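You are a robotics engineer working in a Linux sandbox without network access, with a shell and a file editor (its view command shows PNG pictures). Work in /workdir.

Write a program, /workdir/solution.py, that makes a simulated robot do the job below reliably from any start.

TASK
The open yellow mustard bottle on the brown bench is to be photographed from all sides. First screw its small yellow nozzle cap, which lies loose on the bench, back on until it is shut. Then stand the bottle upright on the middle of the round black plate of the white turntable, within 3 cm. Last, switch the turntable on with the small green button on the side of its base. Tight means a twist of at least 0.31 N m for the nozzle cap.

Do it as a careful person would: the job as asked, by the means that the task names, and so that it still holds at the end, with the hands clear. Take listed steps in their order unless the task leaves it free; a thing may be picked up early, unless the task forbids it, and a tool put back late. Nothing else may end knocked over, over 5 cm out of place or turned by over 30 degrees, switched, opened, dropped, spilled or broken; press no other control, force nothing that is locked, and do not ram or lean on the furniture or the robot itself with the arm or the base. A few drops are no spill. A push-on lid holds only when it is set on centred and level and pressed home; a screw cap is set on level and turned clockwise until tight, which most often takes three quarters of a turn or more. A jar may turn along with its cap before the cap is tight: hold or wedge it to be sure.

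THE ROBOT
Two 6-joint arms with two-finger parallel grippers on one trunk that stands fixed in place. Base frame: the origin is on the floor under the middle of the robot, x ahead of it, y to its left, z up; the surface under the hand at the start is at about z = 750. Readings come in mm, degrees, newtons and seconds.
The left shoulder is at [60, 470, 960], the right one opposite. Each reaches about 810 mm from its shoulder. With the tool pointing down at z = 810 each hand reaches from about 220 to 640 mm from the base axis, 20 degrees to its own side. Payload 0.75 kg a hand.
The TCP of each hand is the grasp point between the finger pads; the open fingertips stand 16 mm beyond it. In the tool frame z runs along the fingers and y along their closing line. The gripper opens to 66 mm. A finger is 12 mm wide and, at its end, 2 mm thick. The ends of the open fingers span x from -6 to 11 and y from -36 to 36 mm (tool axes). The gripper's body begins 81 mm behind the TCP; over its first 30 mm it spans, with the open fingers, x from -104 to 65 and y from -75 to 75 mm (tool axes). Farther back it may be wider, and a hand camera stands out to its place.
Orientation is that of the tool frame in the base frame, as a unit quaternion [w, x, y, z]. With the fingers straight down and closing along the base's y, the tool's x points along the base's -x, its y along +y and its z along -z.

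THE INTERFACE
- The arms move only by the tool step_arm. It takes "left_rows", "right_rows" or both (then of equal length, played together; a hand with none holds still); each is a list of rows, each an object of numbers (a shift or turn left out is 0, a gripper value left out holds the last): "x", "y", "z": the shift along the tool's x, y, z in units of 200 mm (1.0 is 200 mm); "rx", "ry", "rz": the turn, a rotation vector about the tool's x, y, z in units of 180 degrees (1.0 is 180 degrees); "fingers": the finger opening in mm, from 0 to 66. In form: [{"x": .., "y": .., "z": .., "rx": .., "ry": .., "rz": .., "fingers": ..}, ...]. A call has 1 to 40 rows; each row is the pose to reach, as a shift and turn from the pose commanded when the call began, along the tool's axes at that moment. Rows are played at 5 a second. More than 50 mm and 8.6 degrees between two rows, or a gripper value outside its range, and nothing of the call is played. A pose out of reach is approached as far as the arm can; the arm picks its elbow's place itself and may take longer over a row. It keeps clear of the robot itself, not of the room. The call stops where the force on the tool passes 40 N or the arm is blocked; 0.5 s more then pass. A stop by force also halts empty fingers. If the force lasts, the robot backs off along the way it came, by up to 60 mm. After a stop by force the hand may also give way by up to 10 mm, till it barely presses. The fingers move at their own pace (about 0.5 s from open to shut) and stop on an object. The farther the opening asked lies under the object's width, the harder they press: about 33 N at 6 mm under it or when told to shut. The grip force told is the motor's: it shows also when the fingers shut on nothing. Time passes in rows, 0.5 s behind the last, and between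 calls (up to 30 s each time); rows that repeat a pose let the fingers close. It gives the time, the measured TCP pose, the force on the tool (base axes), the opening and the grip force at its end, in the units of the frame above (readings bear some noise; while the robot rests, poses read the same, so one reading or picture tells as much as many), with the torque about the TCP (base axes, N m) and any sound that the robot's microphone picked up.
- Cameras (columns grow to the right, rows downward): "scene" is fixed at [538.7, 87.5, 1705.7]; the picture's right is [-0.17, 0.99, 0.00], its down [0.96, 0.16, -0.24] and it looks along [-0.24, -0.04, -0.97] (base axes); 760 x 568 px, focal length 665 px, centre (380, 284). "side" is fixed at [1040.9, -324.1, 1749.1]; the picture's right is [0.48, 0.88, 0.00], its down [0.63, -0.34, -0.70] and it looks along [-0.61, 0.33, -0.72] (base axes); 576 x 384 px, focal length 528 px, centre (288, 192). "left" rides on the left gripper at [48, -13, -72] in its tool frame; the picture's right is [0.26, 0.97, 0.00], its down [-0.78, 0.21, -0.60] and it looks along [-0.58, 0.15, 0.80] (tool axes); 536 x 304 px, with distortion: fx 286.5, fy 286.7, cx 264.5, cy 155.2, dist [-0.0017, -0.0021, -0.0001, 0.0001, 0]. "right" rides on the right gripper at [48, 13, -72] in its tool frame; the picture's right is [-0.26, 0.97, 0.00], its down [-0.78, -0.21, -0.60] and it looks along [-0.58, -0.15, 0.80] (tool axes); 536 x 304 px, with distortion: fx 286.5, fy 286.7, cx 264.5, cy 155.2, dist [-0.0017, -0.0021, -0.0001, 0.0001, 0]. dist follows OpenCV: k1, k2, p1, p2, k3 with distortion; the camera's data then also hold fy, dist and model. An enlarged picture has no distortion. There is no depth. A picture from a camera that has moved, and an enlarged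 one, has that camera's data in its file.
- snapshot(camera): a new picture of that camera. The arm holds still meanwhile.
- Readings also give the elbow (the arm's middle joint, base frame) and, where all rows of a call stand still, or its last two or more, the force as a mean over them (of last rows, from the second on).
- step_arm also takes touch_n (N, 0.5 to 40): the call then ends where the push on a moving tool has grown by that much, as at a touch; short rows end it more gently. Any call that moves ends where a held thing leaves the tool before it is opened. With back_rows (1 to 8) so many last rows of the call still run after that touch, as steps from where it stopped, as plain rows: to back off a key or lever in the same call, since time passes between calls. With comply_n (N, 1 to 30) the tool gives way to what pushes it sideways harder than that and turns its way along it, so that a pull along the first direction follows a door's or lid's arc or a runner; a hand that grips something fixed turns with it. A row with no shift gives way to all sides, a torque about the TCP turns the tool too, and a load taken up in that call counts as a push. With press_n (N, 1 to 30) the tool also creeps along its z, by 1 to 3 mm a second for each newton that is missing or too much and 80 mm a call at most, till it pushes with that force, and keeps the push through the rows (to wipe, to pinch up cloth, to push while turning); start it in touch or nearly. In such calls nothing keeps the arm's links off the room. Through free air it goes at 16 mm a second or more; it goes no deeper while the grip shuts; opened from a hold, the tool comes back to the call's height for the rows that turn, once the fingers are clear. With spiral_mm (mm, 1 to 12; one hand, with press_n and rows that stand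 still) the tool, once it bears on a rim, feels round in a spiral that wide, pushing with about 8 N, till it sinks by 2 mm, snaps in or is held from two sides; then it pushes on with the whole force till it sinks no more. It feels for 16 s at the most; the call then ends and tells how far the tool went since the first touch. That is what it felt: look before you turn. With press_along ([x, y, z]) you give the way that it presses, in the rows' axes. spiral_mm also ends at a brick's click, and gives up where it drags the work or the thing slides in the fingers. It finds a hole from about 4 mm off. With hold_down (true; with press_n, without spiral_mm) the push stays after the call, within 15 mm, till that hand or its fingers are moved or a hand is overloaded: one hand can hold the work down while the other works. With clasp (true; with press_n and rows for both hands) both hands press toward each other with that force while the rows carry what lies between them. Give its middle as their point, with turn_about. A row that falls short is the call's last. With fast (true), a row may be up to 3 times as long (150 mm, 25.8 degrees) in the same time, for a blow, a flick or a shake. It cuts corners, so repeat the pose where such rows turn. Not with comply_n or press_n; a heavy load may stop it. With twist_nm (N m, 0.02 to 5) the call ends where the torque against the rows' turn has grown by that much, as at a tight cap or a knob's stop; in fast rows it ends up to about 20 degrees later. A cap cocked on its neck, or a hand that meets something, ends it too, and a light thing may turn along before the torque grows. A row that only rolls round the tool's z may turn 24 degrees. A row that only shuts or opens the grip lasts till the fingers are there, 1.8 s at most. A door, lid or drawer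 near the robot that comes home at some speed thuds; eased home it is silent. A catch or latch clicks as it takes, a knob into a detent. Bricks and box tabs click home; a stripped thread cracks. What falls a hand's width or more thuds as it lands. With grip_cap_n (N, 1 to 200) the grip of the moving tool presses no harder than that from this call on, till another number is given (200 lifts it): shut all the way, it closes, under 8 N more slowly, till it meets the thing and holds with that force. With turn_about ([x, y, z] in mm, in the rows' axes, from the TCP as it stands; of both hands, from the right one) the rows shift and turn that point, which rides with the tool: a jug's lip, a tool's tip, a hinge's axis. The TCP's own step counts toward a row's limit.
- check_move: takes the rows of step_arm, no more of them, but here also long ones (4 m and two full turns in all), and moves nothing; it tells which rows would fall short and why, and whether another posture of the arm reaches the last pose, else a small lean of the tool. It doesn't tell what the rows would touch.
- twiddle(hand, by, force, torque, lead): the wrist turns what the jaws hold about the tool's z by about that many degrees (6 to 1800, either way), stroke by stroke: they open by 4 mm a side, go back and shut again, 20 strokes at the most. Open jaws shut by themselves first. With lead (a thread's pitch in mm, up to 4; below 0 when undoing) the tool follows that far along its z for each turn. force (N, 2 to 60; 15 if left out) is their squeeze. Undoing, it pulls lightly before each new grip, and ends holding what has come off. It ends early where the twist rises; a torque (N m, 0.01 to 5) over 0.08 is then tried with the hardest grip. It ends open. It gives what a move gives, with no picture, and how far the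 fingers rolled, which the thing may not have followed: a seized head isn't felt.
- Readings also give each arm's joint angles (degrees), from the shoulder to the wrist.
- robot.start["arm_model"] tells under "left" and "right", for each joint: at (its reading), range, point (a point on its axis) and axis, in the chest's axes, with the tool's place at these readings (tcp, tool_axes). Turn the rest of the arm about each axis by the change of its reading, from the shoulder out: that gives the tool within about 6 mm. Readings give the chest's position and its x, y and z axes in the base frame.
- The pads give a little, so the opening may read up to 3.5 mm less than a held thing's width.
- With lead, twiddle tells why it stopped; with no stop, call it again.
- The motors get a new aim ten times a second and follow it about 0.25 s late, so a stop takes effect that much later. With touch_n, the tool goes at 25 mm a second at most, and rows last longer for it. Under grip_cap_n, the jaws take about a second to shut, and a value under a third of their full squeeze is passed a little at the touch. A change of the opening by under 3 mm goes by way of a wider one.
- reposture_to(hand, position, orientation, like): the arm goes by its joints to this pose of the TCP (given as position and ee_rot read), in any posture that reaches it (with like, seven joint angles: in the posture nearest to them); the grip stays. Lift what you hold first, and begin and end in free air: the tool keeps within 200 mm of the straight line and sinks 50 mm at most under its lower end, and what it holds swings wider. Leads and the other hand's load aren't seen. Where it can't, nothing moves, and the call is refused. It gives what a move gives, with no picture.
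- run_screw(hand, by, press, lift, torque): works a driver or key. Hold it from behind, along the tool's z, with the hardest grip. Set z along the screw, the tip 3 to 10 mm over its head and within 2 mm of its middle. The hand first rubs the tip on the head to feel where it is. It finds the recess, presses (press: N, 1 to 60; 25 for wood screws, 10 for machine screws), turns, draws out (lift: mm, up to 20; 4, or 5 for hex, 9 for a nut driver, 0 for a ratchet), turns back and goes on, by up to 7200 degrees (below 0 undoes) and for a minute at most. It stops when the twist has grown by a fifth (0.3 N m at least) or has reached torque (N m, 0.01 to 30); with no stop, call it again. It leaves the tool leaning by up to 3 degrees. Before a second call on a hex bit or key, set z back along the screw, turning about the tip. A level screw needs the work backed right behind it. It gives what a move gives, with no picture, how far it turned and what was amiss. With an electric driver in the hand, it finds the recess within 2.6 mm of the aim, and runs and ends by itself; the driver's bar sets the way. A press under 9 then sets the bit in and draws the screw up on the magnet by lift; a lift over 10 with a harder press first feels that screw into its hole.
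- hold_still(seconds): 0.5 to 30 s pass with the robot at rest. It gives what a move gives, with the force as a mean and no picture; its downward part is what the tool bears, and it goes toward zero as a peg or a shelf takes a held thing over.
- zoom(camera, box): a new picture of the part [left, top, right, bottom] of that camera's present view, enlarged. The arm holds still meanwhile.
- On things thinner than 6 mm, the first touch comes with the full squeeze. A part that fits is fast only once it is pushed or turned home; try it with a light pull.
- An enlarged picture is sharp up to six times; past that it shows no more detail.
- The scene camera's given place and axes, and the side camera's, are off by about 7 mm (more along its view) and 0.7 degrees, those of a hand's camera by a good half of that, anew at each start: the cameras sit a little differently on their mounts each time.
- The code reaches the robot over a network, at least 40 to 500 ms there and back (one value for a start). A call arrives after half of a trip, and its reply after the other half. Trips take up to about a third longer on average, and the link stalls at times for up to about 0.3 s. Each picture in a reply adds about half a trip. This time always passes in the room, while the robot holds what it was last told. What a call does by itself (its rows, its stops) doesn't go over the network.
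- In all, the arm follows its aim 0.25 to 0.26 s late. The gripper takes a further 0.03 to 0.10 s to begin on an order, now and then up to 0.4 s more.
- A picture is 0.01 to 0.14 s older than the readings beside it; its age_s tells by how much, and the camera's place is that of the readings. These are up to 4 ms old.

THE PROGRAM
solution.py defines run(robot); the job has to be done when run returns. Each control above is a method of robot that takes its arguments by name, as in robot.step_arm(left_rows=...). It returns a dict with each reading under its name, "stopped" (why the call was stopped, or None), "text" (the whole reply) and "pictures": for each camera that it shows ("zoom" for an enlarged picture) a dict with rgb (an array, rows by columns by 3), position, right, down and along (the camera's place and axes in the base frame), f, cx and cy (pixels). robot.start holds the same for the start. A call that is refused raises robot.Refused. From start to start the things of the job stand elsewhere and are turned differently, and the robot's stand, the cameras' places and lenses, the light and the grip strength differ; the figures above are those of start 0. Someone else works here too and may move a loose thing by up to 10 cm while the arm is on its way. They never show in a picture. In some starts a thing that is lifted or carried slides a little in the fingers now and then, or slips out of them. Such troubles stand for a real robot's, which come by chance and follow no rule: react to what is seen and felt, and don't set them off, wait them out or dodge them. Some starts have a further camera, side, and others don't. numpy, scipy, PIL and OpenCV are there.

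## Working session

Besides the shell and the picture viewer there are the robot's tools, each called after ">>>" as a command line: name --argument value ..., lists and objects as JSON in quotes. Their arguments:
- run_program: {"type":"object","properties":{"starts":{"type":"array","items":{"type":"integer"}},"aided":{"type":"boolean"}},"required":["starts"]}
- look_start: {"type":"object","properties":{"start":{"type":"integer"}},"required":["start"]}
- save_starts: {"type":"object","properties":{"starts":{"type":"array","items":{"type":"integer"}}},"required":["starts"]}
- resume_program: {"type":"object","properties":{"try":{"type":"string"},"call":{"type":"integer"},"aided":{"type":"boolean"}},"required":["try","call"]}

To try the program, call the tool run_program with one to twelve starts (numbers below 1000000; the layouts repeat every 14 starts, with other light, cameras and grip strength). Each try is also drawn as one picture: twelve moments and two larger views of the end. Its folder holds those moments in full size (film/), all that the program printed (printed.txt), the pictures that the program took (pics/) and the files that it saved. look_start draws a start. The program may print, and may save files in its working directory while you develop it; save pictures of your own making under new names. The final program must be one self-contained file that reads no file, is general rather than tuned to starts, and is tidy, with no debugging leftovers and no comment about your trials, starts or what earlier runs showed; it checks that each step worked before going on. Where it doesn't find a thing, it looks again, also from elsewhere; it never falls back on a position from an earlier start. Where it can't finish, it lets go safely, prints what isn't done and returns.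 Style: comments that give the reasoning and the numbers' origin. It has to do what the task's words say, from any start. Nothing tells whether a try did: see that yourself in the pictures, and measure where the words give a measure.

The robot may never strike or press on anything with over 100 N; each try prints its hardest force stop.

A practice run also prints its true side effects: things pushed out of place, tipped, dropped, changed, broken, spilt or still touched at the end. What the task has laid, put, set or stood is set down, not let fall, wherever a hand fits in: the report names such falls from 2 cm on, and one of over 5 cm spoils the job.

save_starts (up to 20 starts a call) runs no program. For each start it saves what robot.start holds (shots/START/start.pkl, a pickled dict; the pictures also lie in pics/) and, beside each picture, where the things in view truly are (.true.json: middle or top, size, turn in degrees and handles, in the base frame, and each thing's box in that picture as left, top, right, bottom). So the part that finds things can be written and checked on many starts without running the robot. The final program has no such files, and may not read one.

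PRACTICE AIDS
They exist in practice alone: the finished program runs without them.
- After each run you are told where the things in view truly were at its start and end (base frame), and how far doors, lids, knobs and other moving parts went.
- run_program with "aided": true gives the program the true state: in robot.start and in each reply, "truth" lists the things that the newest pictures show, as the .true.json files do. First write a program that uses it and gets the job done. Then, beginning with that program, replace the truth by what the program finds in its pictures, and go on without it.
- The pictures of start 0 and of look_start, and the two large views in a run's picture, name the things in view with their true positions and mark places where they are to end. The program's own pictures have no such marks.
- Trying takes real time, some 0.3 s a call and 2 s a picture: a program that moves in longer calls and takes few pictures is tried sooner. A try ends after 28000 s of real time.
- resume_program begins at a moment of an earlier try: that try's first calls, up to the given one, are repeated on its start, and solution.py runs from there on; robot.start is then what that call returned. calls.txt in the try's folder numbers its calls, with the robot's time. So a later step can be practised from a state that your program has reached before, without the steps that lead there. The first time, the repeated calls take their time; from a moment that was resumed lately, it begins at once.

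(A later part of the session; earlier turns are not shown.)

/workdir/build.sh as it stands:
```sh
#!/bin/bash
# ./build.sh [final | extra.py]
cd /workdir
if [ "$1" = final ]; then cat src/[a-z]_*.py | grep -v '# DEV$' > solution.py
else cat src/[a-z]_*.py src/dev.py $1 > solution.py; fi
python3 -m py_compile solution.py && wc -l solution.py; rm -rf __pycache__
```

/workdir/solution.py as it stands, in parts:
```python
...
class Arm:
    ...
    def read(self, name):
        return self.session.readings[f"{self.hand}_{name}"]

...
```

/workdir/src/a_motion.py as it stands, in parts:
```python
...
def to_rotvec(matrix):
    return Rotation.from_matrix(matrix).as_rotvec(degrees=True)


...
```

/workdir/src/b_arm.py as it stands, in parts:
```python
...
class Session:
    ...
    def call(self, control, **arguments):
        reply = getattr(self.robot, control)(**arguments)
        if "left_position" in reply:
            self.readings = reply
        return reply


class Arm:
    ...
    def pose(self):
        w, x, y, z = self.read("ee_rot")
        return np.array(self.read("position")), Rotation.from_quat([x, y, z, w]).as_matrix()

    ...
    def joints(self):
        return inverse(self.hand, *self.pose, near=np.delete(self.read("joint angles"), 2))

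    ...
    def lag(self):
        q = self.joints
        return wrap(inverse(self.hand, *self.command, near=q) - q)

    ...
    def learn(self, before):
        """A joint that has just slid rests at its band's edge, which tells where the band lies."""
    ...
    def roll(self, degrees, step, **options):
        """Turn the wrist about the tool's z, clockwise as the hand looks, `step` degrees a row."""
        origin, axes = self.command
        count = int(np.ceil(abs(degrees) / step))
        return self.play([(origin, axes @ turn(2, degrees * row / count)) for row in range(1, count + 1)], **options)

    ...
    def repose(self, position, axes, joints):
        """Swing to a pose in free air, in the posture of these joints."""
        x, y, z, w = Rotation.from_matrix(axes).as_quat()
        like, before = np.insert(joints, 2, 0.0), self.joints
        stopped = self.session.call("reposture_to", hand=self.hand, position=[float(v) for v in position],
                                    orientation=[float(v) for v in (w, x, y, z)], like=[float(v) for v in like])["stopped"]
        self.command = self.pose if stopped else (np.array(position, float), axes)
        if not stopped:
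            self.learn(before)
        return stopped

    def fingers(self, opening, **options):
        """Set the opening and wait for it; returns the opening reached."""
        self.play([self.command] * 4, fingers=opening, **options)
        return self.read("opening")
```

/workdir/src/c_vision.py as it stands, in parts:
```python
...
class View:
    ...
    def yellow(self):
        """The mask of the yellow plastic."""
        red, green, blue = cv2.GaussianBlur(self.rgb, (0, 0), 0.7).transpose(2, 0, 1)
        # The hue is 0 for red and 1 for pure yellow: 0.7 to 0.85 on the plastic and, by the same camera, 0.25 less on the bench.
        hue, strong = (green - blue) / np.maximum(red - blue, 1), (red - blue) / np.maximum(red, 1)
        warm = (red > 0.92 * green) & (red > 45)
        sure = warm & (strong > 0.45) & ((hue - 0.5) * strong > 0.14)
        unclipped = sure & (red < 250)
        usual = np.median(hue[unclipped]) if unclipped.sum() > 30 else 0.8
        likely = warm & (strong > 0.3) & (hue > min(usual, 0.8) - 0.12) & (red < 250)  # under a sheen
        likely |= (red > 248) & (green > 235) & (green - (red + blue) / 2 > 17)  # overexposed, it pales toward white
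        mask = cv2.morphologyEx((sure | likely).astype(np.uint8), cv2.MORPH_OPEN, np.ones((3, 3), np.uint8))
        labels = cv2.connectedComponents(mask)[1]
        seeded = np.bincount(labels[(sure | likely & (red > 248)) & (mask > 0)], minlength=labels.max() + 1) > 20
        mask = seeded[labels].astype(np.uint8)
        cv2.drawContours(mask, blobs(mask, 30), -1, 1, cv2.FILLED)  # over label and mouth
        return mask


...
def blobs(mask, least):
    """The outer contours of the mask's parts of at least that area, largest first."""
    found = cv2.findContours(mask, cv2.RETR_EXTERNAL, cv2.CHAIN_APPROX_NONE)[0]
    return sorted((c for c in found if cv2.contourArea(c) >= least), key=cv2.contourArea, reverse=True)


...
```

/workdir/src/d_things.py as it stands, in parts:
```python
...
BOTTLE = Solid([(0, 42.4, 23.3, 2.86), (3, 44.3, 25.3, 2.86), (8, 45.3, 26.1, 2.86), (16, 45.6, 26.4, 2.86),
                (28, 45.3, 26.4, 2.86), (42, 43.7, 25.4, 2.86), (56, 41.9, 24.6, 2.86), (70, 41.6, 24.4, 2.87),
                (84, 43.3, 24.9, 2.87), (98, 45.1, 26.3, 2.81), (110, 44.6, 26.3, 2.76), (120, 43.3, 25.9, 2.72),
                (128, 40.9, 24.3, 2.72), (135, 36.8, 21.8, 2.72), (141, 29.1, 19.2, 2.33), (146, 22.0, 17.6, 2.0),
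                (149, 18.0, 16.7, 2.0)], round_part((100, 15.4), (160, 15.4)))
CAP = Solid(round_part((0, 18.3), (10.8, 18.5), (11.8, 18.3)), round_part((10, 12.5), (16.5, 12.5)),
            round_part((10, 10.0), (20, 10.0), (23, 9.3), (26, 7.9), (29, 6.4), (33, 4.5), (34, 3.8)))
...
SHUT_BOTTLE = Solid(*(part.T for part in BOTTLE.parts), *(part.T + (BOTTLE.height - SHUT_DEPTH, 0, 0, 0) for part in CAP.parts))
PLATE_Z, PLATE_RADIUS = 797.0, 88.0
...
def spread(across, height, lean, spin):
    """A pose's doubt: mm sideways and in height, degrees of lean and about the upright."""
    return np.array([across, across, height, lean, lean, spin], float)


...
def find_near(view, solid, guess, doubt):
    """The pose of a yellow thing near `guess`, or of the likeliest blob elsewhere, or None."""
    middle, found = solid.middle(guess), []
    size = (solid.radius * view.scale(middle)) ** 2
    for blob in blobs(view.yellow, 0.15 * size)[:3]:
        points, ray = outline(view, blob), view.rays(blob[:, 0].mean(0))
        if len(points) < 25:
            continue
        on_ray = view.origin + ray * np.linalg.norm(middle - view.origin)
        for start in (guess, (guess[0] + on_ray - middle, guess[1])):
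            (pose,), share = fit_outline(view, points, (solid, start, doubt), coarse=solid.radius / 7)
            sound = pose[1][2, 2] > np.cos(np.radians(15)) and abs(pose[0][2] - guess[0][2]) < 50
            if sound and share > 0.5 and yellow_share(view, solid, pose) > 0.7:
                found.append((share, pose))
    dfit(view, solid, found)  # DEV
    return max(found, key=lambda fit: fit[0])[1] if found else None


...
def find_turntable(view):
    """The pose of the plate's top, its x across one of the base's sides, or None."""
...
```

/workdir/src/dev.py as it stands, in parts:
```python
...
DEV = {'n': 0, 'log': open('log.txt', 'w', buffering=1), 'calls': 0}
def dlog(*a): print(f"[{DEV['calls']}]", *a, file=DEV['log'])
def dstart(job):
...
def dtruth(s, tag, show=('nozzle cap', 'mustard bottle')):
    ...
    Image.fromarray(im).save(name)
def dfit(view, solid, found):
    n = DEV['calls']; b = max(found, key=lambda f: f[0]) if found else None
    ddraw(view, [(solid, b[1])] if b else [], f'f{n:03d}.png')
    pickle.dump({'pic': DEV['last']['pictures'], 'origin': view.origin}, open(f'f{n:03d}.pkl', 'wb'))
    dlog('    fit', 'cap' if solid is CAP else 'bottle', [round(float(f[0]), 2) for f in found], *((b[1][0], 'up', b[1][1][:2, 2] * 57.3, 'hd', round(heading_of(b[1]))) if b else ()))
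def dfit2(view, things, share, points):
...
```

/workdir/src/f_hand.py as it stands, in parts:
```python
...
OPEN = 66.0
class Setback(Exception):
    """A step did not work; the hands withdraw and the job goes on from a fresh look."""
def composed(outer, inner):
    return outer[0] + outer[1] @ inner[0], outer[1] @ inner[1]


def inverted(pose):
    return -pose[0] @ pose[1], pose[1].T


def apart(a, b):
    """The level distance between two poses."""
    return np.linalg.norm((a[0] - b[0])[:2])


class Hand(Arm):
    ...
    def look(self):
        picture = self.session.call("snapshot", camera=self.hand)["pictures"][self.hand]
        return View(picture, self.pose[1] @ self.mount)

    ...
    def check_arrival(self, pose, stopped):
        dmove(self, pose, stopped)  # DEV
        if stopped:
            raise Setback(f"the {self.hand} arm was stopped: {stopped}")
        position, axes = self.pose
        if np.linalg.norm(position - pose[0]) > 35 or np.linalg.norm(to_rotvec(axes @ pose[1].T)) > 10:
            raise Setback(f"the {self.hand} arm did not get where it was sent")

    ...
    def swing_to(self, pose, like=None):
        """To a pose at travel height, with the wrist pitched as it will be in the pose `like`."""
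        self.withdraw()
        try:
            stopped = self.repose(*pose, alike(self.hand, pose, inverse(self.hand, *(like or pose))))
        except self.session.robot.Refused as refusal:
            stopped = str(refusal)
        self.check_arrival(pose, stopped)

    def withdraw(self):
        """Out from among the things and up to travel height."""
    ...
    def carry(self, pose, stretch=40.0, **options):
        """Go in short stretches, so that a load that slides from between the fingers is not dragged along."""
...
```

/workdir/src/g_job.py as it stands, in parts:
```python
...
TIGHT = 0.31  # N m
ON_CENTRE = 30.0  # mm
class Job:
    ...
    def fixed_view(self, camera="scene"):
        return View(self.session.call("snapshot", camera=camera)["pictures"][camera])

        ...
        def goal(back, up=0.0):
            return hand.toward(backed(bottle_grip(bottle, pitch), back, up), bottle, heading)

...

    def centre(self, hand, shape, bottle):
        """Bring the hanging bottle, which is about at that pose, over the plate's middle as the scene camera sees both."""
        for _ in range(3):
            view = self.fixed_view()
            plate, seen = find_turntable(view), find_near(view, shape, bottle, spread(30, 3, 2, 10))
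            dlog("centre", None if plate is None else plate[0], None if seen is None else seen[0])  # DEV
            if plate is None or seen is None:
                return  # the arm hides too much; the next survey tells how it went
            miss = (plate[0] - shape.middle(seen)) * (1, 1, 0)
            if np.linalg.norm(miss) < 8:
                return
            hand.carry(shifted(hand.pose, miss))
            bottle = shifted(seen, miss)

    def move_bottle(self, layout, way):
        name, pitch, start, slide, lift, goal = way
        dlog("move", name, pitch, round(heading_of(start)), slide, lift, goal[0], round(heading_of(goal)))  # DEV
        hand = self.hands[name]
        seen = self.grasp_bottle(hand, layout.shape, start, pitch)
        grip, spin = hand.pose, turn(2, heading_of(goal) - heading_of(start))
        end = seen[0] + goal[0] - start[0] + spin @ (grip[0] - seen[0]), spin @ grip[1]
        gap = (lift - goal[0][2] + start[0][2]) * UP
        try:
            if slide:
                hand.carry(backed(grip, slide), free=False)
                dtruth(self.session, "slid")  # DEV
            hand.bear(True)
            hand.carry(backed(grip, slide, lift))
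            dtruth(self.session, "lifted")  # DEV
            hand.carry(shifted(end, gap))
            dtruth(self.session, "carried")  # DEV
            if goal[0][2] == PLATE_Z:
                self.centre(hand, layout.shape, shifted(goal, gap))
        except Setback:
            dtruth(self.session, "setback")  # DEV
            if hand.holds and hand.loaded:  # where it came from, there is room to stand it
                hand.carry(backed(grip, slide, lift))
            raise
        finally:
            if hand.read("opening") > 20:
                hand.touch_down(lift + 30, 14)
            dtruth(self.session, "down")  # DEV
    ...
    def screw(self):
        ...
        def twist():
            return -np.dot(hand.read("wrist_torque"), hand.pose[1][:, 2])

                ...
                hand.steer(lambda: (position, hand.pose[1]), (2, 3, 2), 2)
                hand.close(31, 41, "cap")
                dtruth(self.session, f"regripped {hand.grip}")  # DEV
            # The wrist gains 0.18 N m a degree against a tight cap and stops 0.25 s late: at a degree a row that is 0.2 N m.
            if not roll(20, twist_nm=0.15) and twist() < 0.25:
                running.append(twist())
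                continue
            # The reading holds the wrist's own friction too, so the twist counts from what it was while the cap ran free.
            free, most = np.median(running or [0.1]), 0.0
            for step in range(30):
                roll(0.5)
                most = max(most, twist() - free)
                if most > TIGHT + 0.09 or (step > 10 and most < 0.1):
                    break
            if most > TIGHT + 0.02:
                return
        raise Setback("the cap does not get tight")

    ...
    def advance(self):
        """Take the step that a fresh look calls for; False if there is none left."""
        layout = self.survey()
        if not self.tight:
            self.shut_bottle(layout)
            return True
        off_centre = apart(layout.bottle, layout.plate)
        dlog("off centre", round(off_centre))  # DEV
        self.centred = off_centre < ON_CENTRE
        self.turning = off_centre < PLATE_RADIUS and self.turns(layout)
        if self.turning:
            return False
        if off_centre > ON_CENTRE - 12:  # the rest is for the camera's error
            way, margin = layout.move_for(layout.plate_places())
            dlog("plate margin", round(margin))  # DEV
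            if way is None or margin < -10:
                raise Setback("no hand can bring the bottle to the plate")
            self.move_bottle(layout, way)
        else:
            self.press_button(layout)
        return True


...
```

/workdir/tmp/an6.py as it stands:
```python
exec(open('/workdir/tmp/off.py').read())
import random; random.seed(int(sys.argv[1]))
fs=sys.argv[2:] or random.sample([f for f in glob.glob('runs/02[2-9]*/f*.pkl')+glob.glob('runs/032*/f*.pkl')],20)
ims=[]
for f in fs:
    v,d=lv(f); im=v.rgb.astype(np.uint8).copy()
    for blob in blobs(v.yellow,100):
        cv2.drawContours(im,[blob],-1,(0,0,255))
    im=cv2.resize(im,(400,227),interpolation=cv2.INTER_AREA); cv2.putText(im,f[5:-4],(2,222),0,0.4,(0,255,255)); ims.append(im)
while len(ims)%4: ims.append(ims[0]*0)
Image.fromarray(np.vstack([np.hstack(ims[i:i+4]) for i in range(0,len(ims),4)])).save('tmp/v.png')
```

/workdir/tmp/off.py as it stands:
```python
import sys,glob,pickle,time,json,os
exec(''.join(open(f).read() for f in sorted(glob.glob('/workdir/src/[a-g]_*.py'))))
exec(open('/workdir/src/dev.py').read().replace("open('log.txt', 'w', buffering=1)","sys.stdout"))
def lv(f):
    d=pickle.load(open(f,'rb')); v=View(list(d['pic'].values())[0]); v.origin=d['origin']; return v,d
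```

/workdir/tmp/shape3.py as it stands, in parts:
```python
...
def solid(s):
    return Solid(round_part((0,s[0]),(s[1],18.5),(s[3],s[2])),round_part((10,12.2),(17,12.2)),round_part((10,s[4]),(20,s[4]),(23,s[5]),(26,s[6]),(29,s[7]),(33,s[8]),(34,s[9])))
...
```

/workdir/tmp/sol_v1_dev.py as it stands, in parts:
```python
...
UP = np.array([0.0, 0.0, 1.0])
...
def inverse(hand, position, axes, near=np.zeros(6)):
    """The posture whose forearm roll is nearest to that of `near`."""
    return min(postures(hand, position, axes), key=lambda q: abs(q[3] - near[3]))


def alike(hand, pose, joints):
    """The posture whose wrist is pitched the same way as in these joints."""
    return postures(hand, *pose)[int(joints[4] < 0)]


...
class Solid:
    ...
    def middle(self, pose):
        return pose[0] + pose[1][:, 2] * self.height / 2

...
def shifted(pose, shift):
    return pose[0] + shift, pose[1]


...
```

View /workdir/tmp/v.png

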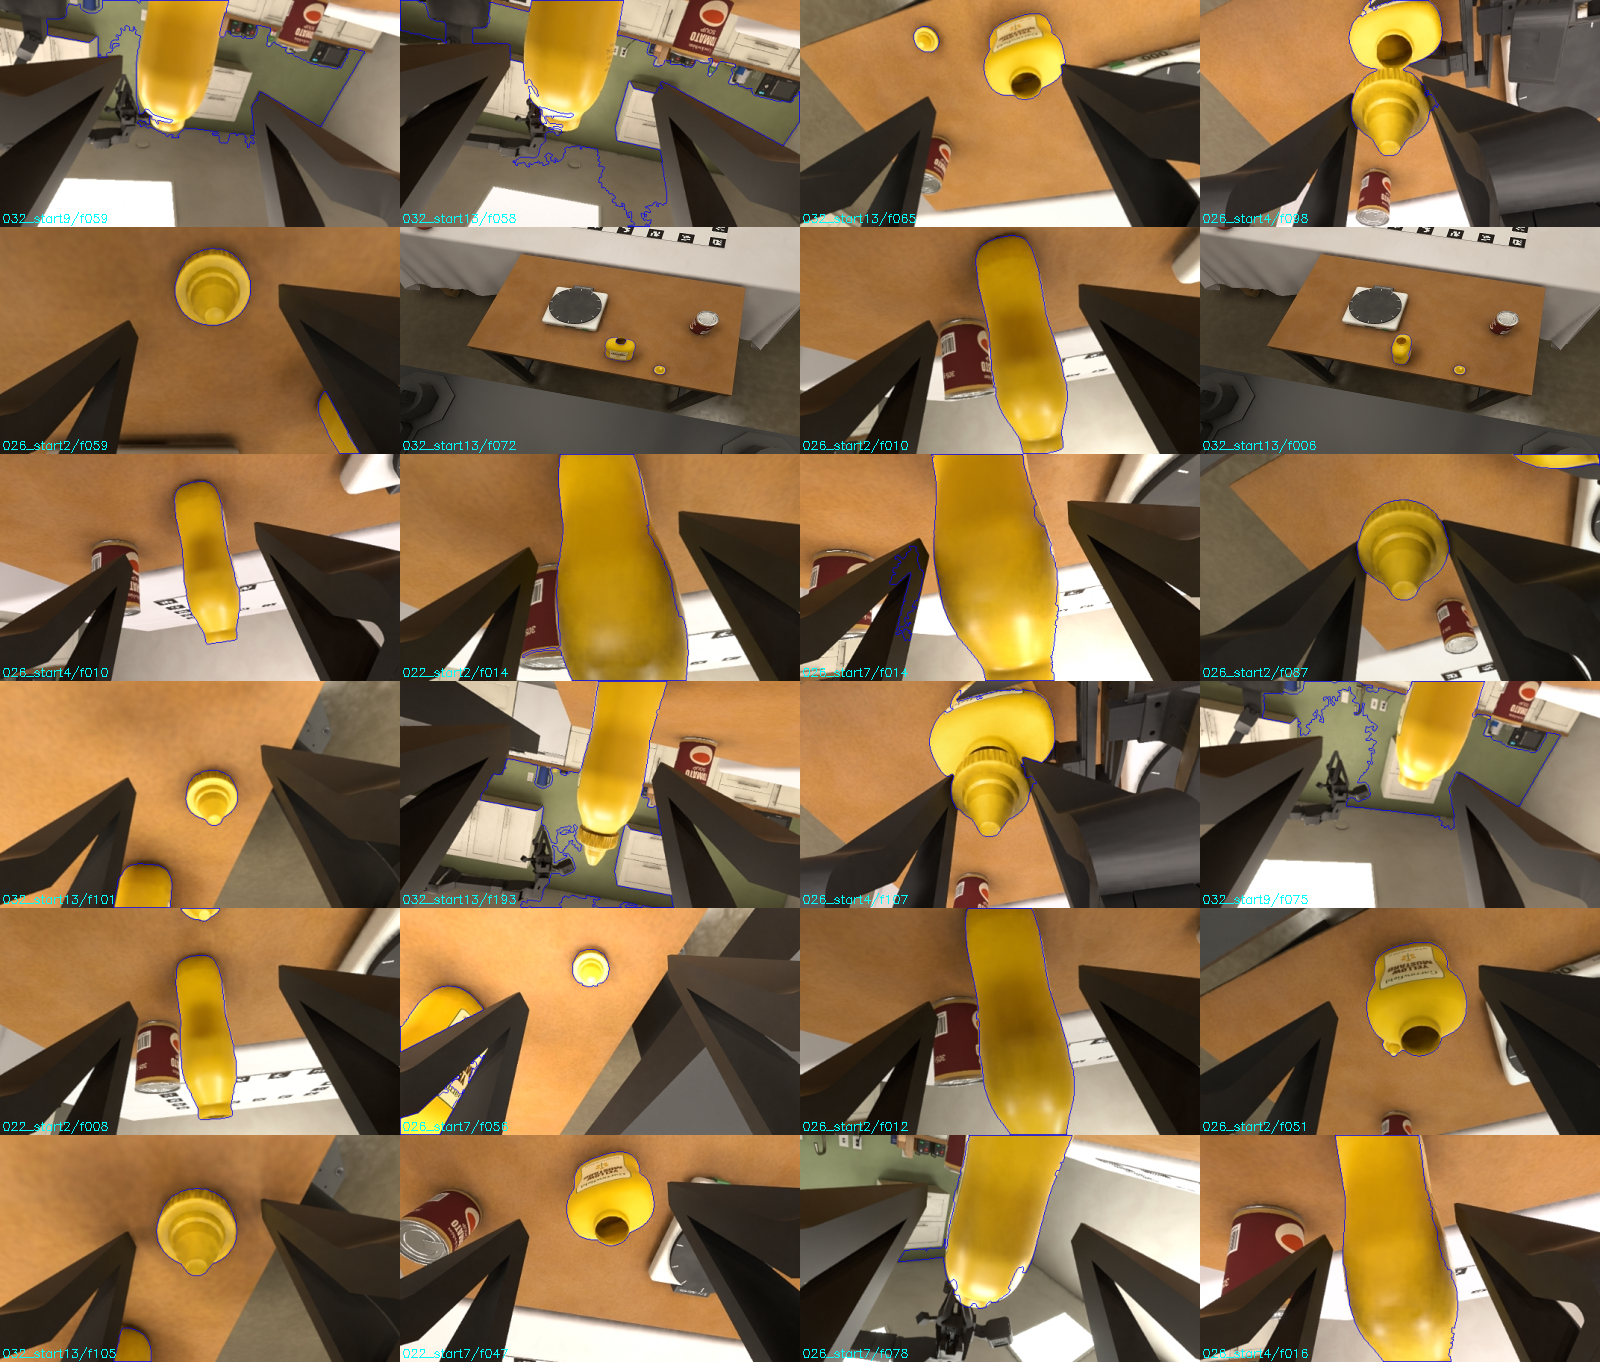

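```bash
cd /workdir; python3 - <<'EOF'
p='/workdir/src/c_vision.py'
s=open(p).read()
a=s.index('        warm = (red > 0.92'); b=s.index('        cv2.drawContours(mask, blobs(mask, 30)')
s=s[:a]+'''        sure = (red > 0.95 * green) & (red > 45) & (strong > 0.5) & ((hue - 0.5) * strong > 0.14)
        sure |= (red > 248) & (green > 235) & (green - (red + blue) / 2 > 17)  # overexposed, it pales toward white
        unclipped = sure & (red < 250)
        usual, light = (np.median(hue[unclipped]), np.median(red[unclipped])) if unclipped.sum() > 30 else (0.8, 200)
        # A sheen pales it but keeps its hue; such pixels count where they join on to sure ones.
        likely = (hue > np.where(red < 250, min(usual, 0.8) - 0.12, 0.68)) & (hue < usual + 0.15)
        likely &= (strong > np.interp(red / light, (0.6, 1.1), (0.55, 0.25))) & (red > 0.45 * light)
        labels = cv2.connectedComponents(cv2.morphologyEx((sure | likely).astype(np.uint8), cv2.MORPH_OPEN, np.ones((3, 3))))[1]
        mask = (np.bincount(labels[sure & (labels > 0)], minlength=labels.max() + 1) > 20)[labels].astype(np.uint8)
'''+s[b:]
open(p,'w').write(s)
EOF
python3 tmp/an6.py 1 runs/032_start9/f059.pkl runs/032_start13/f058.pkl runs/032_start13/f193.pkl runs/032_start9/f075.pkl runs/026_start7/f0{14,56,78,80}.pkl $(ls runs/032*/f*.pkl | shuf -n 16 --random-source=solution.py)
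```

```text
(no output)
```

View /workdir/tmp/v.png

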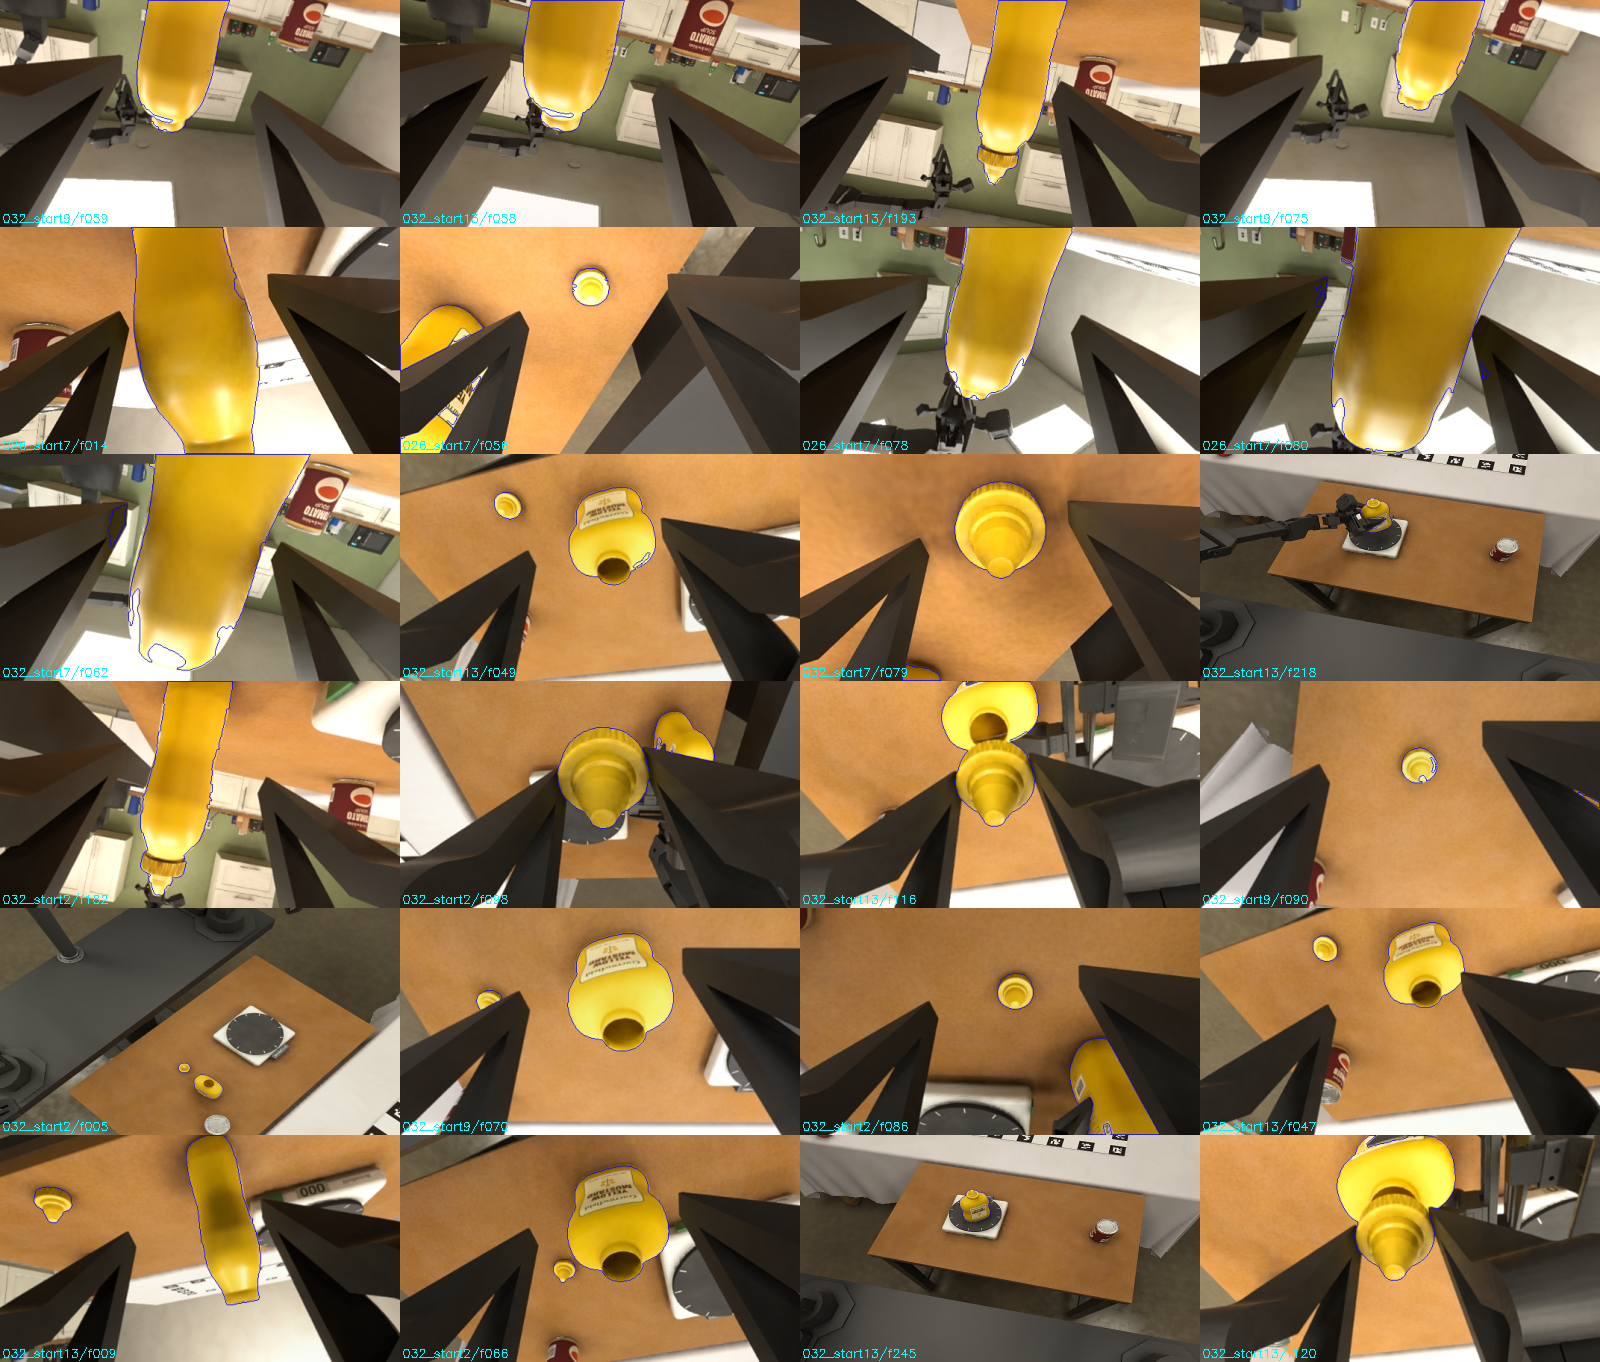

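```bash
cd /workdir; python3 - <<'EOF'
p='/workdir/src/c_vision.py'
s=open(p).read()
s=s.replace('''        cv2.drawContours(mask, blobs(mask, 30), -1, 1, cv2.FILLED)  # over label''','''        mask |= cv2.morphologyEx(mask, cv2.MORPH_CLOSE, np.ones((13, 13))) & (red > 240) & (green > 225)  # glare
        cv2.drawContours(mask, blobs(mask, 30), -1, 1, cv2.FILLED)  # over label''')
open(p,'w').write(s)
EOF
sed -n '132,136p' runs/032_start7/calls.txt
cat > tmp/e17.py <<'EOF'

def run(robot):
    job = Job(robot); dstart(job); DEV['aided'] = True
    R = job.right; q0 = R.joints[5]; l0 = job.left.pose
    def st(n):
        tw = []
        for _ in range(1):
            o = job.session.call('hold_still', seconds=1.0); tw.append(-np.dot(R.read('wrist_torque'), R.pose[1][:, 2]))
        T = {}
        if n:
            for cam in ('scene', 'right', 'side'):
                try:
                    for t in job.session.call('snapshot', camera=cam).get('truth') or []: T.setdefault(t['name'], t)
                except Exception: pass
                if 'nozzle cap' in T and 'mustard bottle' in T: break
        dlog('q', round(R.joints[5] - q0, 1), 'tw', np.round(tw, 2).tolist(), 'lag', round(R.lag[5], 2), R.read('opening'), 'L', to_rotvec(job.left.pose[1] @ l0[1].T), job.left.read('wrist_torque'),
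             *[(T[k]['yaw'], T[k]['tilt'], T[k]['centre']) for k in ('nozzle cap', 'mustard bottle') if k in T])
    st(1)
    R.roll(10, 1); st(1)
    for k in range(30):
        R.roll(2.5, 0.5); st(1)
    R.roll(-5, 0.5); st(1)
    R.fingers(OPEN); st(1)
EOF
./build.sh tmp/e17.py
```

```text
132 223.9 s step_arm
133 228.6 s step_arm
134 234.0 s step_arm
135 240.3 s step_arm
136 241.1 s step_arm
1589 solution.py
```

>>> resume_program --try "032_start7" --call 134 --aided true

```text
start 7: the program ran to its end; ended at 353 s after 101 calls; force stops 0; side effects: mustard bottle is still touched; picture: runs/033_start7/film.png
truly, at the start (base frame, mm): mustard bottle middle [391.0, -55.0, 830.0], turned 180.0 degrees; photo turntable top [470.0, 150.0, 797.0], turned 0.0 degrees; turntable button middle [373.0, 92.0, 769.0], slid to -0.0 (shut 0.0, open 2.0); nozzle cap middle [287.0, -180.0, 767.0], turned 180.0 degrees; turntable plate middle [470.0, 150.0, 793.0], turned to -0.0 degrees (shut 0.0, open 90.0); soup can middle [507.0, -280.0, 801.0], turned 180.0 degrees; photo turntable middle [470.0, 150.0, 768.0], turned -90.0 degrees; battery pack middle [576.0, 150.0, 769.0], turned -90.0 degrees
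truly, at the end (base frame, mm): mustard bottle middle [309.0, -8.0, 831.0], turned -96.0 degrees; photo turntable top [470.0, 150.0, 797.0], turned 0.0 degrees; turntable button middle [373.0, 92.0, 769.0], slid to -0.0 (shut 0.0, open 2.0); nozzle cap middle [309.0, -10.0, 919.0], turned 48.0 degrees; turntable plate middle [470.0, 150.0, 793.0], turned to -0.0 degrees (shut 0.0, open 90.0); photo turntable middle [470.0, 150.0, 768.0], turned -90.0 degrees; battery pack middle [576.0, 150.0, 769.0], turned -90.0 degrees
truly, parts that move: turntable button slides from 0 (shut) to 2 (open) mm: -0 at the start, -0 to -0 on the way, -0 at the end; turntable plate turns from 0 (shut) to 90 (open) degrees: -0 at the start, -0 to -0 on the way, -0 at the end
```

```bash
cd /workdir; cat runs/033_start7/log.txt | sed 's/\.0,/,/g; s/\.0\]/]/g; s/  */ /g' | cut -c1-170
```

```text
[2] q 0.2 tw [0.09] lag -0.16 36.0 L [ 0. -0.1 -0. ] [0.18, 0.07, 0.05] (88, 2, [313, -10, 920]) (-91, 2, [313, -7, 831])
[5] q 10.0 tw [0.19] lag -0.04 36.0 L [-0.1 -0.4 0. ] [0.16, 0.1, -0.05] (77, 2, [313, -10, 920]) (-91, 2, [313, -7, 831])
[8] q 12.3 tw [0.27] lag 0.17 36.0 L [-0. -0.4 -0.2] [0.03, 0.01, -0.1] (75, 2, [313, -10, 920]) (-91, 2, [313, -7, 831])
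[11] q 14.3 tw [0.36] lag 0.7 36.0 L [-0.1 -0.6 -0.2] [0.01, -0.03, -0.15] (73, 2, [312, -11, 920]) (-91, 2, [312, -8, 831])
[14] q 16.9 tw [0.28] lag 0.64 36.0 L [-0.1 -0.7 -0.1] [0.05, -0.03, -0.17] (71, 2, [312, -11, 920]) (-91, 2, [313, -8, 831])
[17] q 19.2 tw [0.32] lag 0.82 36.0 L [-0.1 -0.8 -0.3] [-0.02, -0.04, -0.21] (69, 2, [312, -10, 920]) (-91, 2, [313, -7, 831])
[20] q 21.2 tw [0.4] lag 1.33 36.0 L [-0.1 -0.8 -0.3] [-0.05, -0.05, -0.24] (67, 2, [312, -10, 920]) (-91, 2, [313, -7, 831])
[23] q 23.4 tw [0.53] lag 1.6 36.0 L [-0.2 -0.8 -0.4] [-0.08, -0.04, -0.38] (65, 2, [312, -10, 920]) (-91, 2, [313, -7, 831])
[26] q 26.1 tw [0.5] lag 1.39 35.9 L [-0.1 -0.9 -0.4] [-0.02, -0.08, -0.34] (63, 2, [312, -10, 920]) (-91, 2, [312, -7, 831])
[29] q 28.3 tw [0.55] lag 1.73 35.9 L [-0.2 -1.1 -0.4] [-0.11, -0.08, -0.44] (61, 2, [311, -10, 920]) (-92, 2, [312, -7, 831])
[32] q 30.8 tw [0.52] lag 1.71 35.9 L [-0.3 -1.2 -0.4] [-0.12, -0.13, -0.4] (59, 2, [311, -10, 920]) (-92, 2, [312, -7, 831])
[35] q 33.8 tw [0.52] lag 1.22 35.5 L [-0.1 -1.6 -0.6] [-0.04, -0.23, -0.38] (57, 2, [310, -10, 920]) (-92, 2, [312, -7, 831])
[38] q 35.9 tw [0.51] lag 1.59 35.7 L [-0.3 -1.8 -0.8] [-0.15, -0.33, -0.48] (56, 3, [310, -10, 920]) (-92, 2, [312, -8, 831])
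[41] q 38.3 tw [0.53] lag 1.75 35.7 L [-0.3 -1.8 -0.7] [-0.12, -0.31, -0.57] (54, 2, [309, -10, 920]) (-92, 2, [312, -8, 831])
[44] q 40.8 tw [0.62] lag 1.67 35.7 L [-0.2 -1.9 -0.8] [-0.09, -0.31, -0.53] (52, 2, [309, -10, 920]) (-92, 2, [312, -8, 831])
[47] q 42.6 tw [0.66] lag 2.36 35.7 L [-0.2 -1.8 -0.6] [-0.07, -0.23, -0.62] (51, 2, [310, -9, 920]) (-92, 2, [312, -8, 831])
[50] q 45.0 tw [0.73] lag 2.46 35.8 L [-0.2 -1.6 -0.8] [-0.09, -0.22, -0.66] (50, 2, [309, -9, 920]) (-94, 2, [311, -7, 831])
[53] q 47.3 tw [0.87] lag 2.72 35.8 L [-0.2 -1.5 -0.7] [-0.02, -0.09, -0.77] (49, 2, [309, -9, 920]) (-95, 1, [311, -7, 831])
[56] q 49.0 tw [1] lag 3.54 35.8 L [-0.1 -1.3 -0.8] [0, -0.06, -0.82] (48, 1, [309, -8, 919]) (-95, 1, [311, -7, 831])
[59] q 51.8 tw [0.84] lag 3.21 35.8 L [-0.1 -1.1 -0.8] [0.04, -0.05, -0.72] (48, 1, [310, -9, 919]) (-95, 1, [311, -7, 831])
[62] q 54.1 tw [1.06] lag 3.45 35.8 L [-0.1 -1. -0.7] [-0.03, -0.02, -0.85] (48, 1, [310, -9, 919]) (-95, 1, [311, -7, 831])
[65] q 56.6 tw [0.94] lag 3.44 35.7 L [-0.1 -1. -0.7] [0.04, 0.03, -0.81] (48, 1, [310, -8, 919]) (-96, 1, [311, -7, 831])
[68] q 59.1 tw [1.09] lag 3.37 35.7 L [-0.1 -0.8 -0.8] [0.04, 0, -0.86] (48, 1, [310, -8, 919]) (-96, 1, [311, -7, 830])
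[71] q 61.2 tw [1.12] lag 3.76 35.8 L [-0.1 -0.8 -0.8] [0.08, 0.1, -0.97] (48, 1, [310, -8, 919]) (-96, 1, [311, -7, 830])
[74] q 63.8 tw [1.07] lag 3.71 35.9 L [-0.1 -0.7 -0.9] [0.06, 0.11, -0.89] (48, 1, [310, -8, 919]) (-96, 1, [310, -7, 830])
[77] q 67.6 tw [0.76] lag 2.38 35.5 L [-0.1 -0.8 -0.7] [0.14, 0.03, -0.71] (48, 1, [310, -8, 919]) (-96, 1, [310, -7, 830])
[80] q 70.0 tw [0.73] lag 2.54 35.3 L [-0.1 -0.7 -0.8] [0.1, 0.09, -0.68] (48, 1, [309, -9, 919]) (-96, 1, [309, -8, 831])
[83] q 72.5 tw [0.84] lag 2.5 35.2 L [-0.1 -0.7 -0.9] [0.1, 0.07, -0.67] (48, 1, [309, -9, 919]) (-96, 1, [309, -8, 831])
[86] q 74.6 tw [0.9] lag 2.91 35.2 L [-0.1 -0.7 -0.9] [0.1, 0.12, -0.7] (47, 1, [308, -10, 919]) (-96, 1, [309, -8, 831])
[89] q 76.6 tw [0.97] lag 3.45 35.2 L [-0.1 -0.7 -0.9] [0.01, 0.11, -0.73] (47, 1, [308, -10, 919]) (-96, 1, [309, -8, 831])
[92] q 80.8 tw [0.52] lag 1.66 34.4 L [-0.1 -0.7 -1.1] [0.14, -0.01, -0.54] (47, 1, [308, -10, 919]) (-96, 1, [308, -8, 831])
[95] q 83.2 tw [0.57] lag 1.84 34.2 L [-0.1 -0.8 -1. ] [0.08, 0, -0.52] (47, 1, [307, -10, 920]) (-96, 1, [308, -9, 831])
[98] q 82.2 tw [-0.36] lag -2.2 34.2 L [-0.2 -0.7 -0.8] [0.03, -0.13, 0.19] (48, 2, [307, -11, 920]) (-96, 2, [308, -9, 831])
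[101] q 80.5 tw [-0.06] lag -0.54 66.2 L [-0.1 -0.2 -0.7] [0.05, 0.12, 0.1] (48, 1, [309, -10, 919]) (-96, 1, [309, -8, 831])
```

```bash
cd /workdir; for s in 2 9 13; do echo == $s; grep ' roll ' runs/032_start$s/log.txt | awk '{for(i=1;i<=NF;i++){if($i=="roll")a=$(i+1); if($i=="tw")t=$(i+1)}; printf "%.0f:%s ", a, t}'; echo; grep 'T touched\|T tight\|T regr' runs/032_start$s/log.txt | cut -c1-130; done; grep -h 'turn\|T ' runs/029_start7/log.txt | tail -22 | cut -c1-150
```

```text
== 2
19:0.07 39:0.07 59:0.07 79:0.02 99:0.07 119:0.07 139:0.1 159:0.13 179:0.09 199:0.1 219:0.14 239:0.12 259:0.06 279:0.08 298:0.07 319:0.07 337:0.0 337:0.07 337:0.11 337:0.21 337:0.17 338:0.29 338:0.27 338:0.29 339:0.3 340:0.33 340:0.31 340:0.34 341:0.36 342:0.39 342:0.38 342:0.41 343:0.4 343:0.41 343:0.43 344:0.41 345:0.42 345:0.42 346:0.44 346:0.47 
[115]    T touched noz [296.0, 9.0, 923.0] y74.0 t0 | mus [296.0, 9.0, 830.0] y-94.0 t0 [ 0.  0. 93.]
[129]    T regripped 35.9 noz [298.0, 8.0, 922.0] y-5.0 t1 | mus [297.0, 9.0, 830.0] y-93.0 t1 [ 1. -1. 92.]
[166]    T tight noz [293.0, 5.0, 920.0] y88.0 t3 | mus [295.0, 9.0, 832.0] y-95.0 t3 [-2. -4. 88.]
== 9
19:0.12 40:0.08 60:0.04 80:0.08 100:0.07 120:0.08 139:0.07 159:0.08 179:0.07 199:0.12 220:0.05 239:0.07 260:0.07 280:0.07 300:0.11 319:0.09 339:0.27 339:0.31 340:0.26 340:0.31 341:0.31 341:0.36 342:0.35 342:0.31 342:0.4 343:0.4 344:0.38 344:0.39 344:0.42 345:0.37 345:0.4 346:0.38 346:0.42 347:0.42 347:0.48 
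[127]    T touched noz [344.0, -60.0, 923.0] y159.0 t0 | mus [344.0, -60.0, 830.0] y-77.0 t0 [ 0.  0. 93.]
[139]    T regripped 35.9 noz [344.0, -60.0, 922.0] y60.0 t0 | mus [344.0, -60.0, 830.0] y-78.0 t0 [ 0.  0. 92.]
[170]    T tight noz [343.0, -62.0, 919.0] y172.0 t1 | mus [344.0, -61.0, 831.0] y-79.0 t1 [-1. -1. 88.]
== 13
20:0.12 40:0.09 60:0.12 79:0.13 100:0.02 119:0.15 139:0.03 159:0.11 179:0.08 199:0.07 219:0.13 239:0.13 259:0.1 279:0.18 299:0.07 319:0.13 338:0.3 339:0.28 339:0.28 340:0.33 340:0.36 341:0.32 341:0.37 341:0.39 342:0.35 342:0.37 343:0.36 343:0.37 344:0.43 344:0.38 344:0.42 345:0.46 345:0.47 346:0.48 346:0.47 347:0.47 347:0.47 347:0.54 
[133]    T touched noz [393.0, -43.0, 923.0] y65.0 t1 | mus [393.0, -43.0, 830.0] y-88.0 t0 [ 0.  0. 93.]
[145]    T regripped 35.8 noz [393.0, -43.0, 922.0] y-36.0 t0 | mus [393.0, -43.0, 830.0] y-88.0 t0 [ 0.  0. 92.]
[179]    T tight noz [392.0, -44.0, 919.0] y76.0 t1 | mus [392.0, -43.0, 830.0] y-89.0 t1 [ 0. -1. 89.]
[32] turn [408.4 -67.2 952.8] q5 5.2 lag [-0.02, -0.71, -0.46, 0.06, 0.03, 0.37] Tz -0.09 13.5 [-8.2, -11.8, -11.5] 
[33]    T  noz [408.0, -74.0, 929.0] y149.0 t1 | mus [408.0, -73.0, 840.0] y-57.0 t1 [ 0. -1. 89.]
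[34] turn [408.4 -67.1 951.9] q5 15.1 lag [-0.02, -0.74, -0.58, 0.03, 0.17, 0.45] Tz -0.09 13.5 [-5.5, -7.8, -9.8] 
[35] turn [408.5 -67.1 952. ] q5 25.3 lag [-0.04, -0.66, -0.69, 0.11, 0.31, 0.28] Tz -0.04 13.5 [-2.8, -3.8, -7.8] 
[36] turn [408.4 -67.3 952. ] q5 35.2 lag [-0.05, -0.74, -0.56, 0.16, 0.11, 0.36] Tz -0.08 13.3 [-8.3, -11.0, -12.4] 
[37] turn [408.3 -67.4 952.1] q5 44.2 lag [-0.04, -0.71, -0.58, 0.13, 0.09, 1.38] Tz -0.26 13.3 [8.6, 9.7, -2.3] 
[38]    T  noz [408.0, -74.0, 928.0] y110.0 t1 | mus [408.0, -73.0, 839.0] y-57.0 t1 [ 0. -1. 89.]
[39] turn [408.5 -66.9 952. ] q5 54.9 lag [-0.08, -0.62, -0.77, 0.2, 0.43, 0.65] Tz -0.23 13.0 [9.1, 10.4, -2.8] 
[40] turn [408.3 -67.1 952.3] q5 64.5 lag [-0.06, -0.77, -0.44, 0.13, 0.01, 1.03] Tz -0.23 12.3 [-1.0, -2.7, -8.1] 
[41] turn [408.6 -66.1 953. ] q5 74.6 lag [-0.07, -0.77, -0.32, 0.04, 0.15, 0.91] Tz -0.28 11.6 [10.6, 12.3, 1.4] 
[42] turn [408.4 -66.2 953.3] q5 84.7 lag [-0.07, -0.67, -0.43, 0.03, 0.21, 0.83] Tz -0.2 10.9 [11.5, 14.5, 1.4] 
[43]    T  noz [408.0, -72.0, 926.0] y107.0 t0 | mus [408.0, -72.0, 837.0] y-56.0 t0 [ 0.  0. 89.]
[44] turn [408.1 -66.4 954. ] q5 94.8 lag [-0.12, -0.72, -0.2, 0.12, -0.13, 0.71] Tz -0.18 10.1 [-4.7, -6.5, -9.1] 
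[45] turn [408.  -66.3 954.9] q5 105.2 lag [-0.15, -0.57, -0.31, 0.14, -0.02, 0.36] Tz -0.12 9.1 [6.6, 8.0, -0.9] 
[46]    TEXT step_arm stopped in row 4 (right hand): the held thing left the tool; the commanded pose is now the measured one
[46] turn [408.5 -66.1 956.7] q5 115.4 lag [0.0, 0.0, 0.0, 0.0, 0.0, 0.0] Tz -0.03 0.0 [3.3, 4.2, 2.0] stopped in row 4 (right hand): the held thing l
[47] turn [408.3 -66.  956.7] q5 124.9 lag [-0.03, 0.08, -0.15, 0.02, 0.14, 0.47] Tz -0.02 0.0 [8.4, 11.0, 5.7] 
[48]    T  noz [408.0, -71.0, 921.0] y108.0 t1 | mus [408.0, -70.0, 832.0] y-56.0 t1 [ 0. -1. 89.]
[49] turn [408.2 -66.3 955.6] q5 135.0 lag [-0.0, 0.11, -0.4, -0.02, 0.31, 0.37] Tz -0.04 0.0 [-1.9, -2.1, -1.1] 
[50] turn [408.1 -66.5 955.8] q5 144.7 lag [0.02, 0.05, -0.25, -0.06, 0.1, 0.67] Tz -0.02 0.0 [1.4, 2.8, 2.0] 
[51] turn [407.8 -66.4 956.2] q5 154.9 lag [-0.02, 0.07, -0.21, -0.05, 0.02, 0.47] Tz 0.01 0.0 [-8.2, -9.2, -5.1] 
[52]    T turned noz [408.0, -71.0, 920.0] y108.0 t1 | mus [408.0, -70.0, 831.0] y-56.0 t1 [ 0. -1. 89.]
```

```bash
cd /workdir
python3 - <<'EOF'
p='/workdir/src/g_job.py'
s=open(p).read()
a=s.index('    def centre(self'); b=s.index('    def move_bottle')
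s=s[:a]+s[b:]
s=s.replace('''            if goal[0][2] == PLATE_Z:
                self.centre(hand, layout.shape, shifted(goal, gap))
''','''            dhand(hand, layout.shape, seen, grip)  # DEV
            if goal[0][2] == PLATE_Z:  # somebody may have moved the turntable meanwhile
                plate = find_turntable(self.fixed_view())
                dlog("plate now", None if plate is None else plate[0])  # DEV
                if plate is not None and apart(plate, goal) > 8:
                    hand.carry(shifted(hand.pose, plate[0] - goal[0]))
''')
s=s.replace('''        gap = (lift - goal[0][2] + start[0][2]) * UP
''','''        gap = (lift - goal[0][2] + start[0][2]) * UP
        dhand(hand, layout.shape, seen, grip)  # DEV
''')
s=s.replace('''            dtruth(self.session, "lifted")  # DEV
''','''            dtruth(self.session, "lifted")  # DEV
            dhand(hand, layout.shape, seen, grip)  # DEV
''')
a=s.index('            free, most = np.median'); b=s.index('        raise Setback("the cap does not get tight")')
s=s[:a]+'''            free, twists = np.median(running or [0.1]), [0.0]
            for step in range(45):
                roll(1.0)
                twists.append(twist() - free)
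                most = np.convolve(twists, (0.5, 0.5)).max()
                if most > TIGHT + 0.24 or (step > 6 and most < 0.1):
                    break
            if most > TIGHT + 0.07:
                return
'''+s[b:]
s=s.replace("if off_centre > ON_CENTRE - 12:","if off_centre > ON_CENTRE - 10:")
open(p,'w').write(s)

p='/workdir/src/f_hand.py'
s=open(p).read()
s=s.replace('''        try:
            stopped = self.repose(*pose, alike(self.hand, pose, inverse(self.hand, *(like or pose))))
        except self.session.robot.Refused as refusal:
            stopped = str(refusal)
        self.check_arrival(pose, stopped)
''','''        for _ in range(3):  # the robot searches for its way by chance, and does not always find it
            stopped = self.repose(*pose, alike(self.hand, pose, inverse(self.hand, *(like or pose))))
            if not stopped or "nothing moved" not in stopped:
                break
        self.check_arrival(pose, stopped)
''')
open(p,'w').write(s)

p='/workdir/src/b_arm.py'
s=open(p).read()
a=s.index('        stopped = self.session.call("reposture_to"'); b=s.index('    def fingers')
s=s[:a]+'''        try:
            stopped = self.session.call("reposture_to", hand=self.hand, position=[float(v) for v in position],
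                                        orientation=[float(v) for v in (w, x, y, z)], like=[float(v) for v in like])["stopped"]
        except self.session.robot.Refused as refusal:
            return f"{refusal}; nothing moved"
        if not stopped:
            self.command = np.array(position, float), axes
            self.learn(before)
        elif "nothing moved" not in stopped:
            self.command = self.pose
        return stopped

'''+s[b:]
open(p,'w').write(s)

p='/workdir/src/d_things.py'
s=open(p).read()
s=s.replace("dfit(view, solid, found)  # DEV","dfit(view, solid, found, guess, doubt)  # DEV").replace("if sound and share > 0.5 and","if sound and share > 0.4 and")
open(p,'w').write(s)
p='/workdir/src/dev.py'
s=open(p).read()
s=s.replace("def dfit(view, solid, found):","def dfit(view, solid, found, guess, doubt):")
s=s.replace("""'origin': view.origin}, open(f'f{n:03d}.pkl', 'wb'))
    dlog('    fit',""","""'origin': view.origin, 'solid': [BOTTLE, CAP, SHUT_BOTTLE].index(solid), 'guess': guess, 'doubt': doubt, 'found': b}, open(f'f{n:03d}.pkl', 'wb'))
    dlog('    fit',""")
s+='''
def dhand(hand, solid, seen, grip):
    if not DEV['aided']: return
    guess = composed(hand.pose, composed(inverted(grip), seen))
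    pose = find_near(hand.look(), solid, guess, spread(3, 25, 4, 2))
    dlog('   in-hand', None if pose is None else solid.middle(pose) - solid.middle(guess), hand.read('opening'))
'''
open(p,'w').write(s)
EOF
cat > tmp/res.py <<'EOF'
import sys,glob,re
for d in sorted(glob.glob(f'/workdir/runs/{sys.argv[1]}_*'), key=lambda d:int(d.split('start')[-1])):
    L=open(d+'/log.txt').read().split('\n'); print('==',d.split('/')[-1], open(d+'/printed.txt').read().strip().replace('\n',' | ')[-400:])
    out=[]
    for i,l in enumerate(L):
        n=l.split(']')[0][1:]; r=l.split(']',1)[-1].strip()
        if r.startswith('capping'): out.append('cm'+r.split()[-1])
        elif r.startswith('move'): w=r.split(); out.append(f'{n}:mv {w[1][0]}{w[2]} s{w[4]} l{w[5]}')
        elif r.startswith('SETBACK'): out.append(f'{n}:SB')
        elif r.startswith('off centre'): out.append('oc'+r.split()[-1])
        elif r.startswith('press '): out.append(f'{n}:press')
        elif r.startswith('TEXT'):
            t=r.split(' ',2)[2]
            if 'torque grew' in t: continue
            out.append(f'{n}:'+('spiral' if 'first touch' in t else t[:70]))
        elif r.startswith('tight') or r.startswith('T tight'):
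            p=L[i-1].split(); out.append(f"{n}:tight {p[p.index('roll')+1]} {p[p.index('tw')+1]}")
    print('  ',', '.join(out))
EOF
./build.sh
```

```text
1570 solution.py
```

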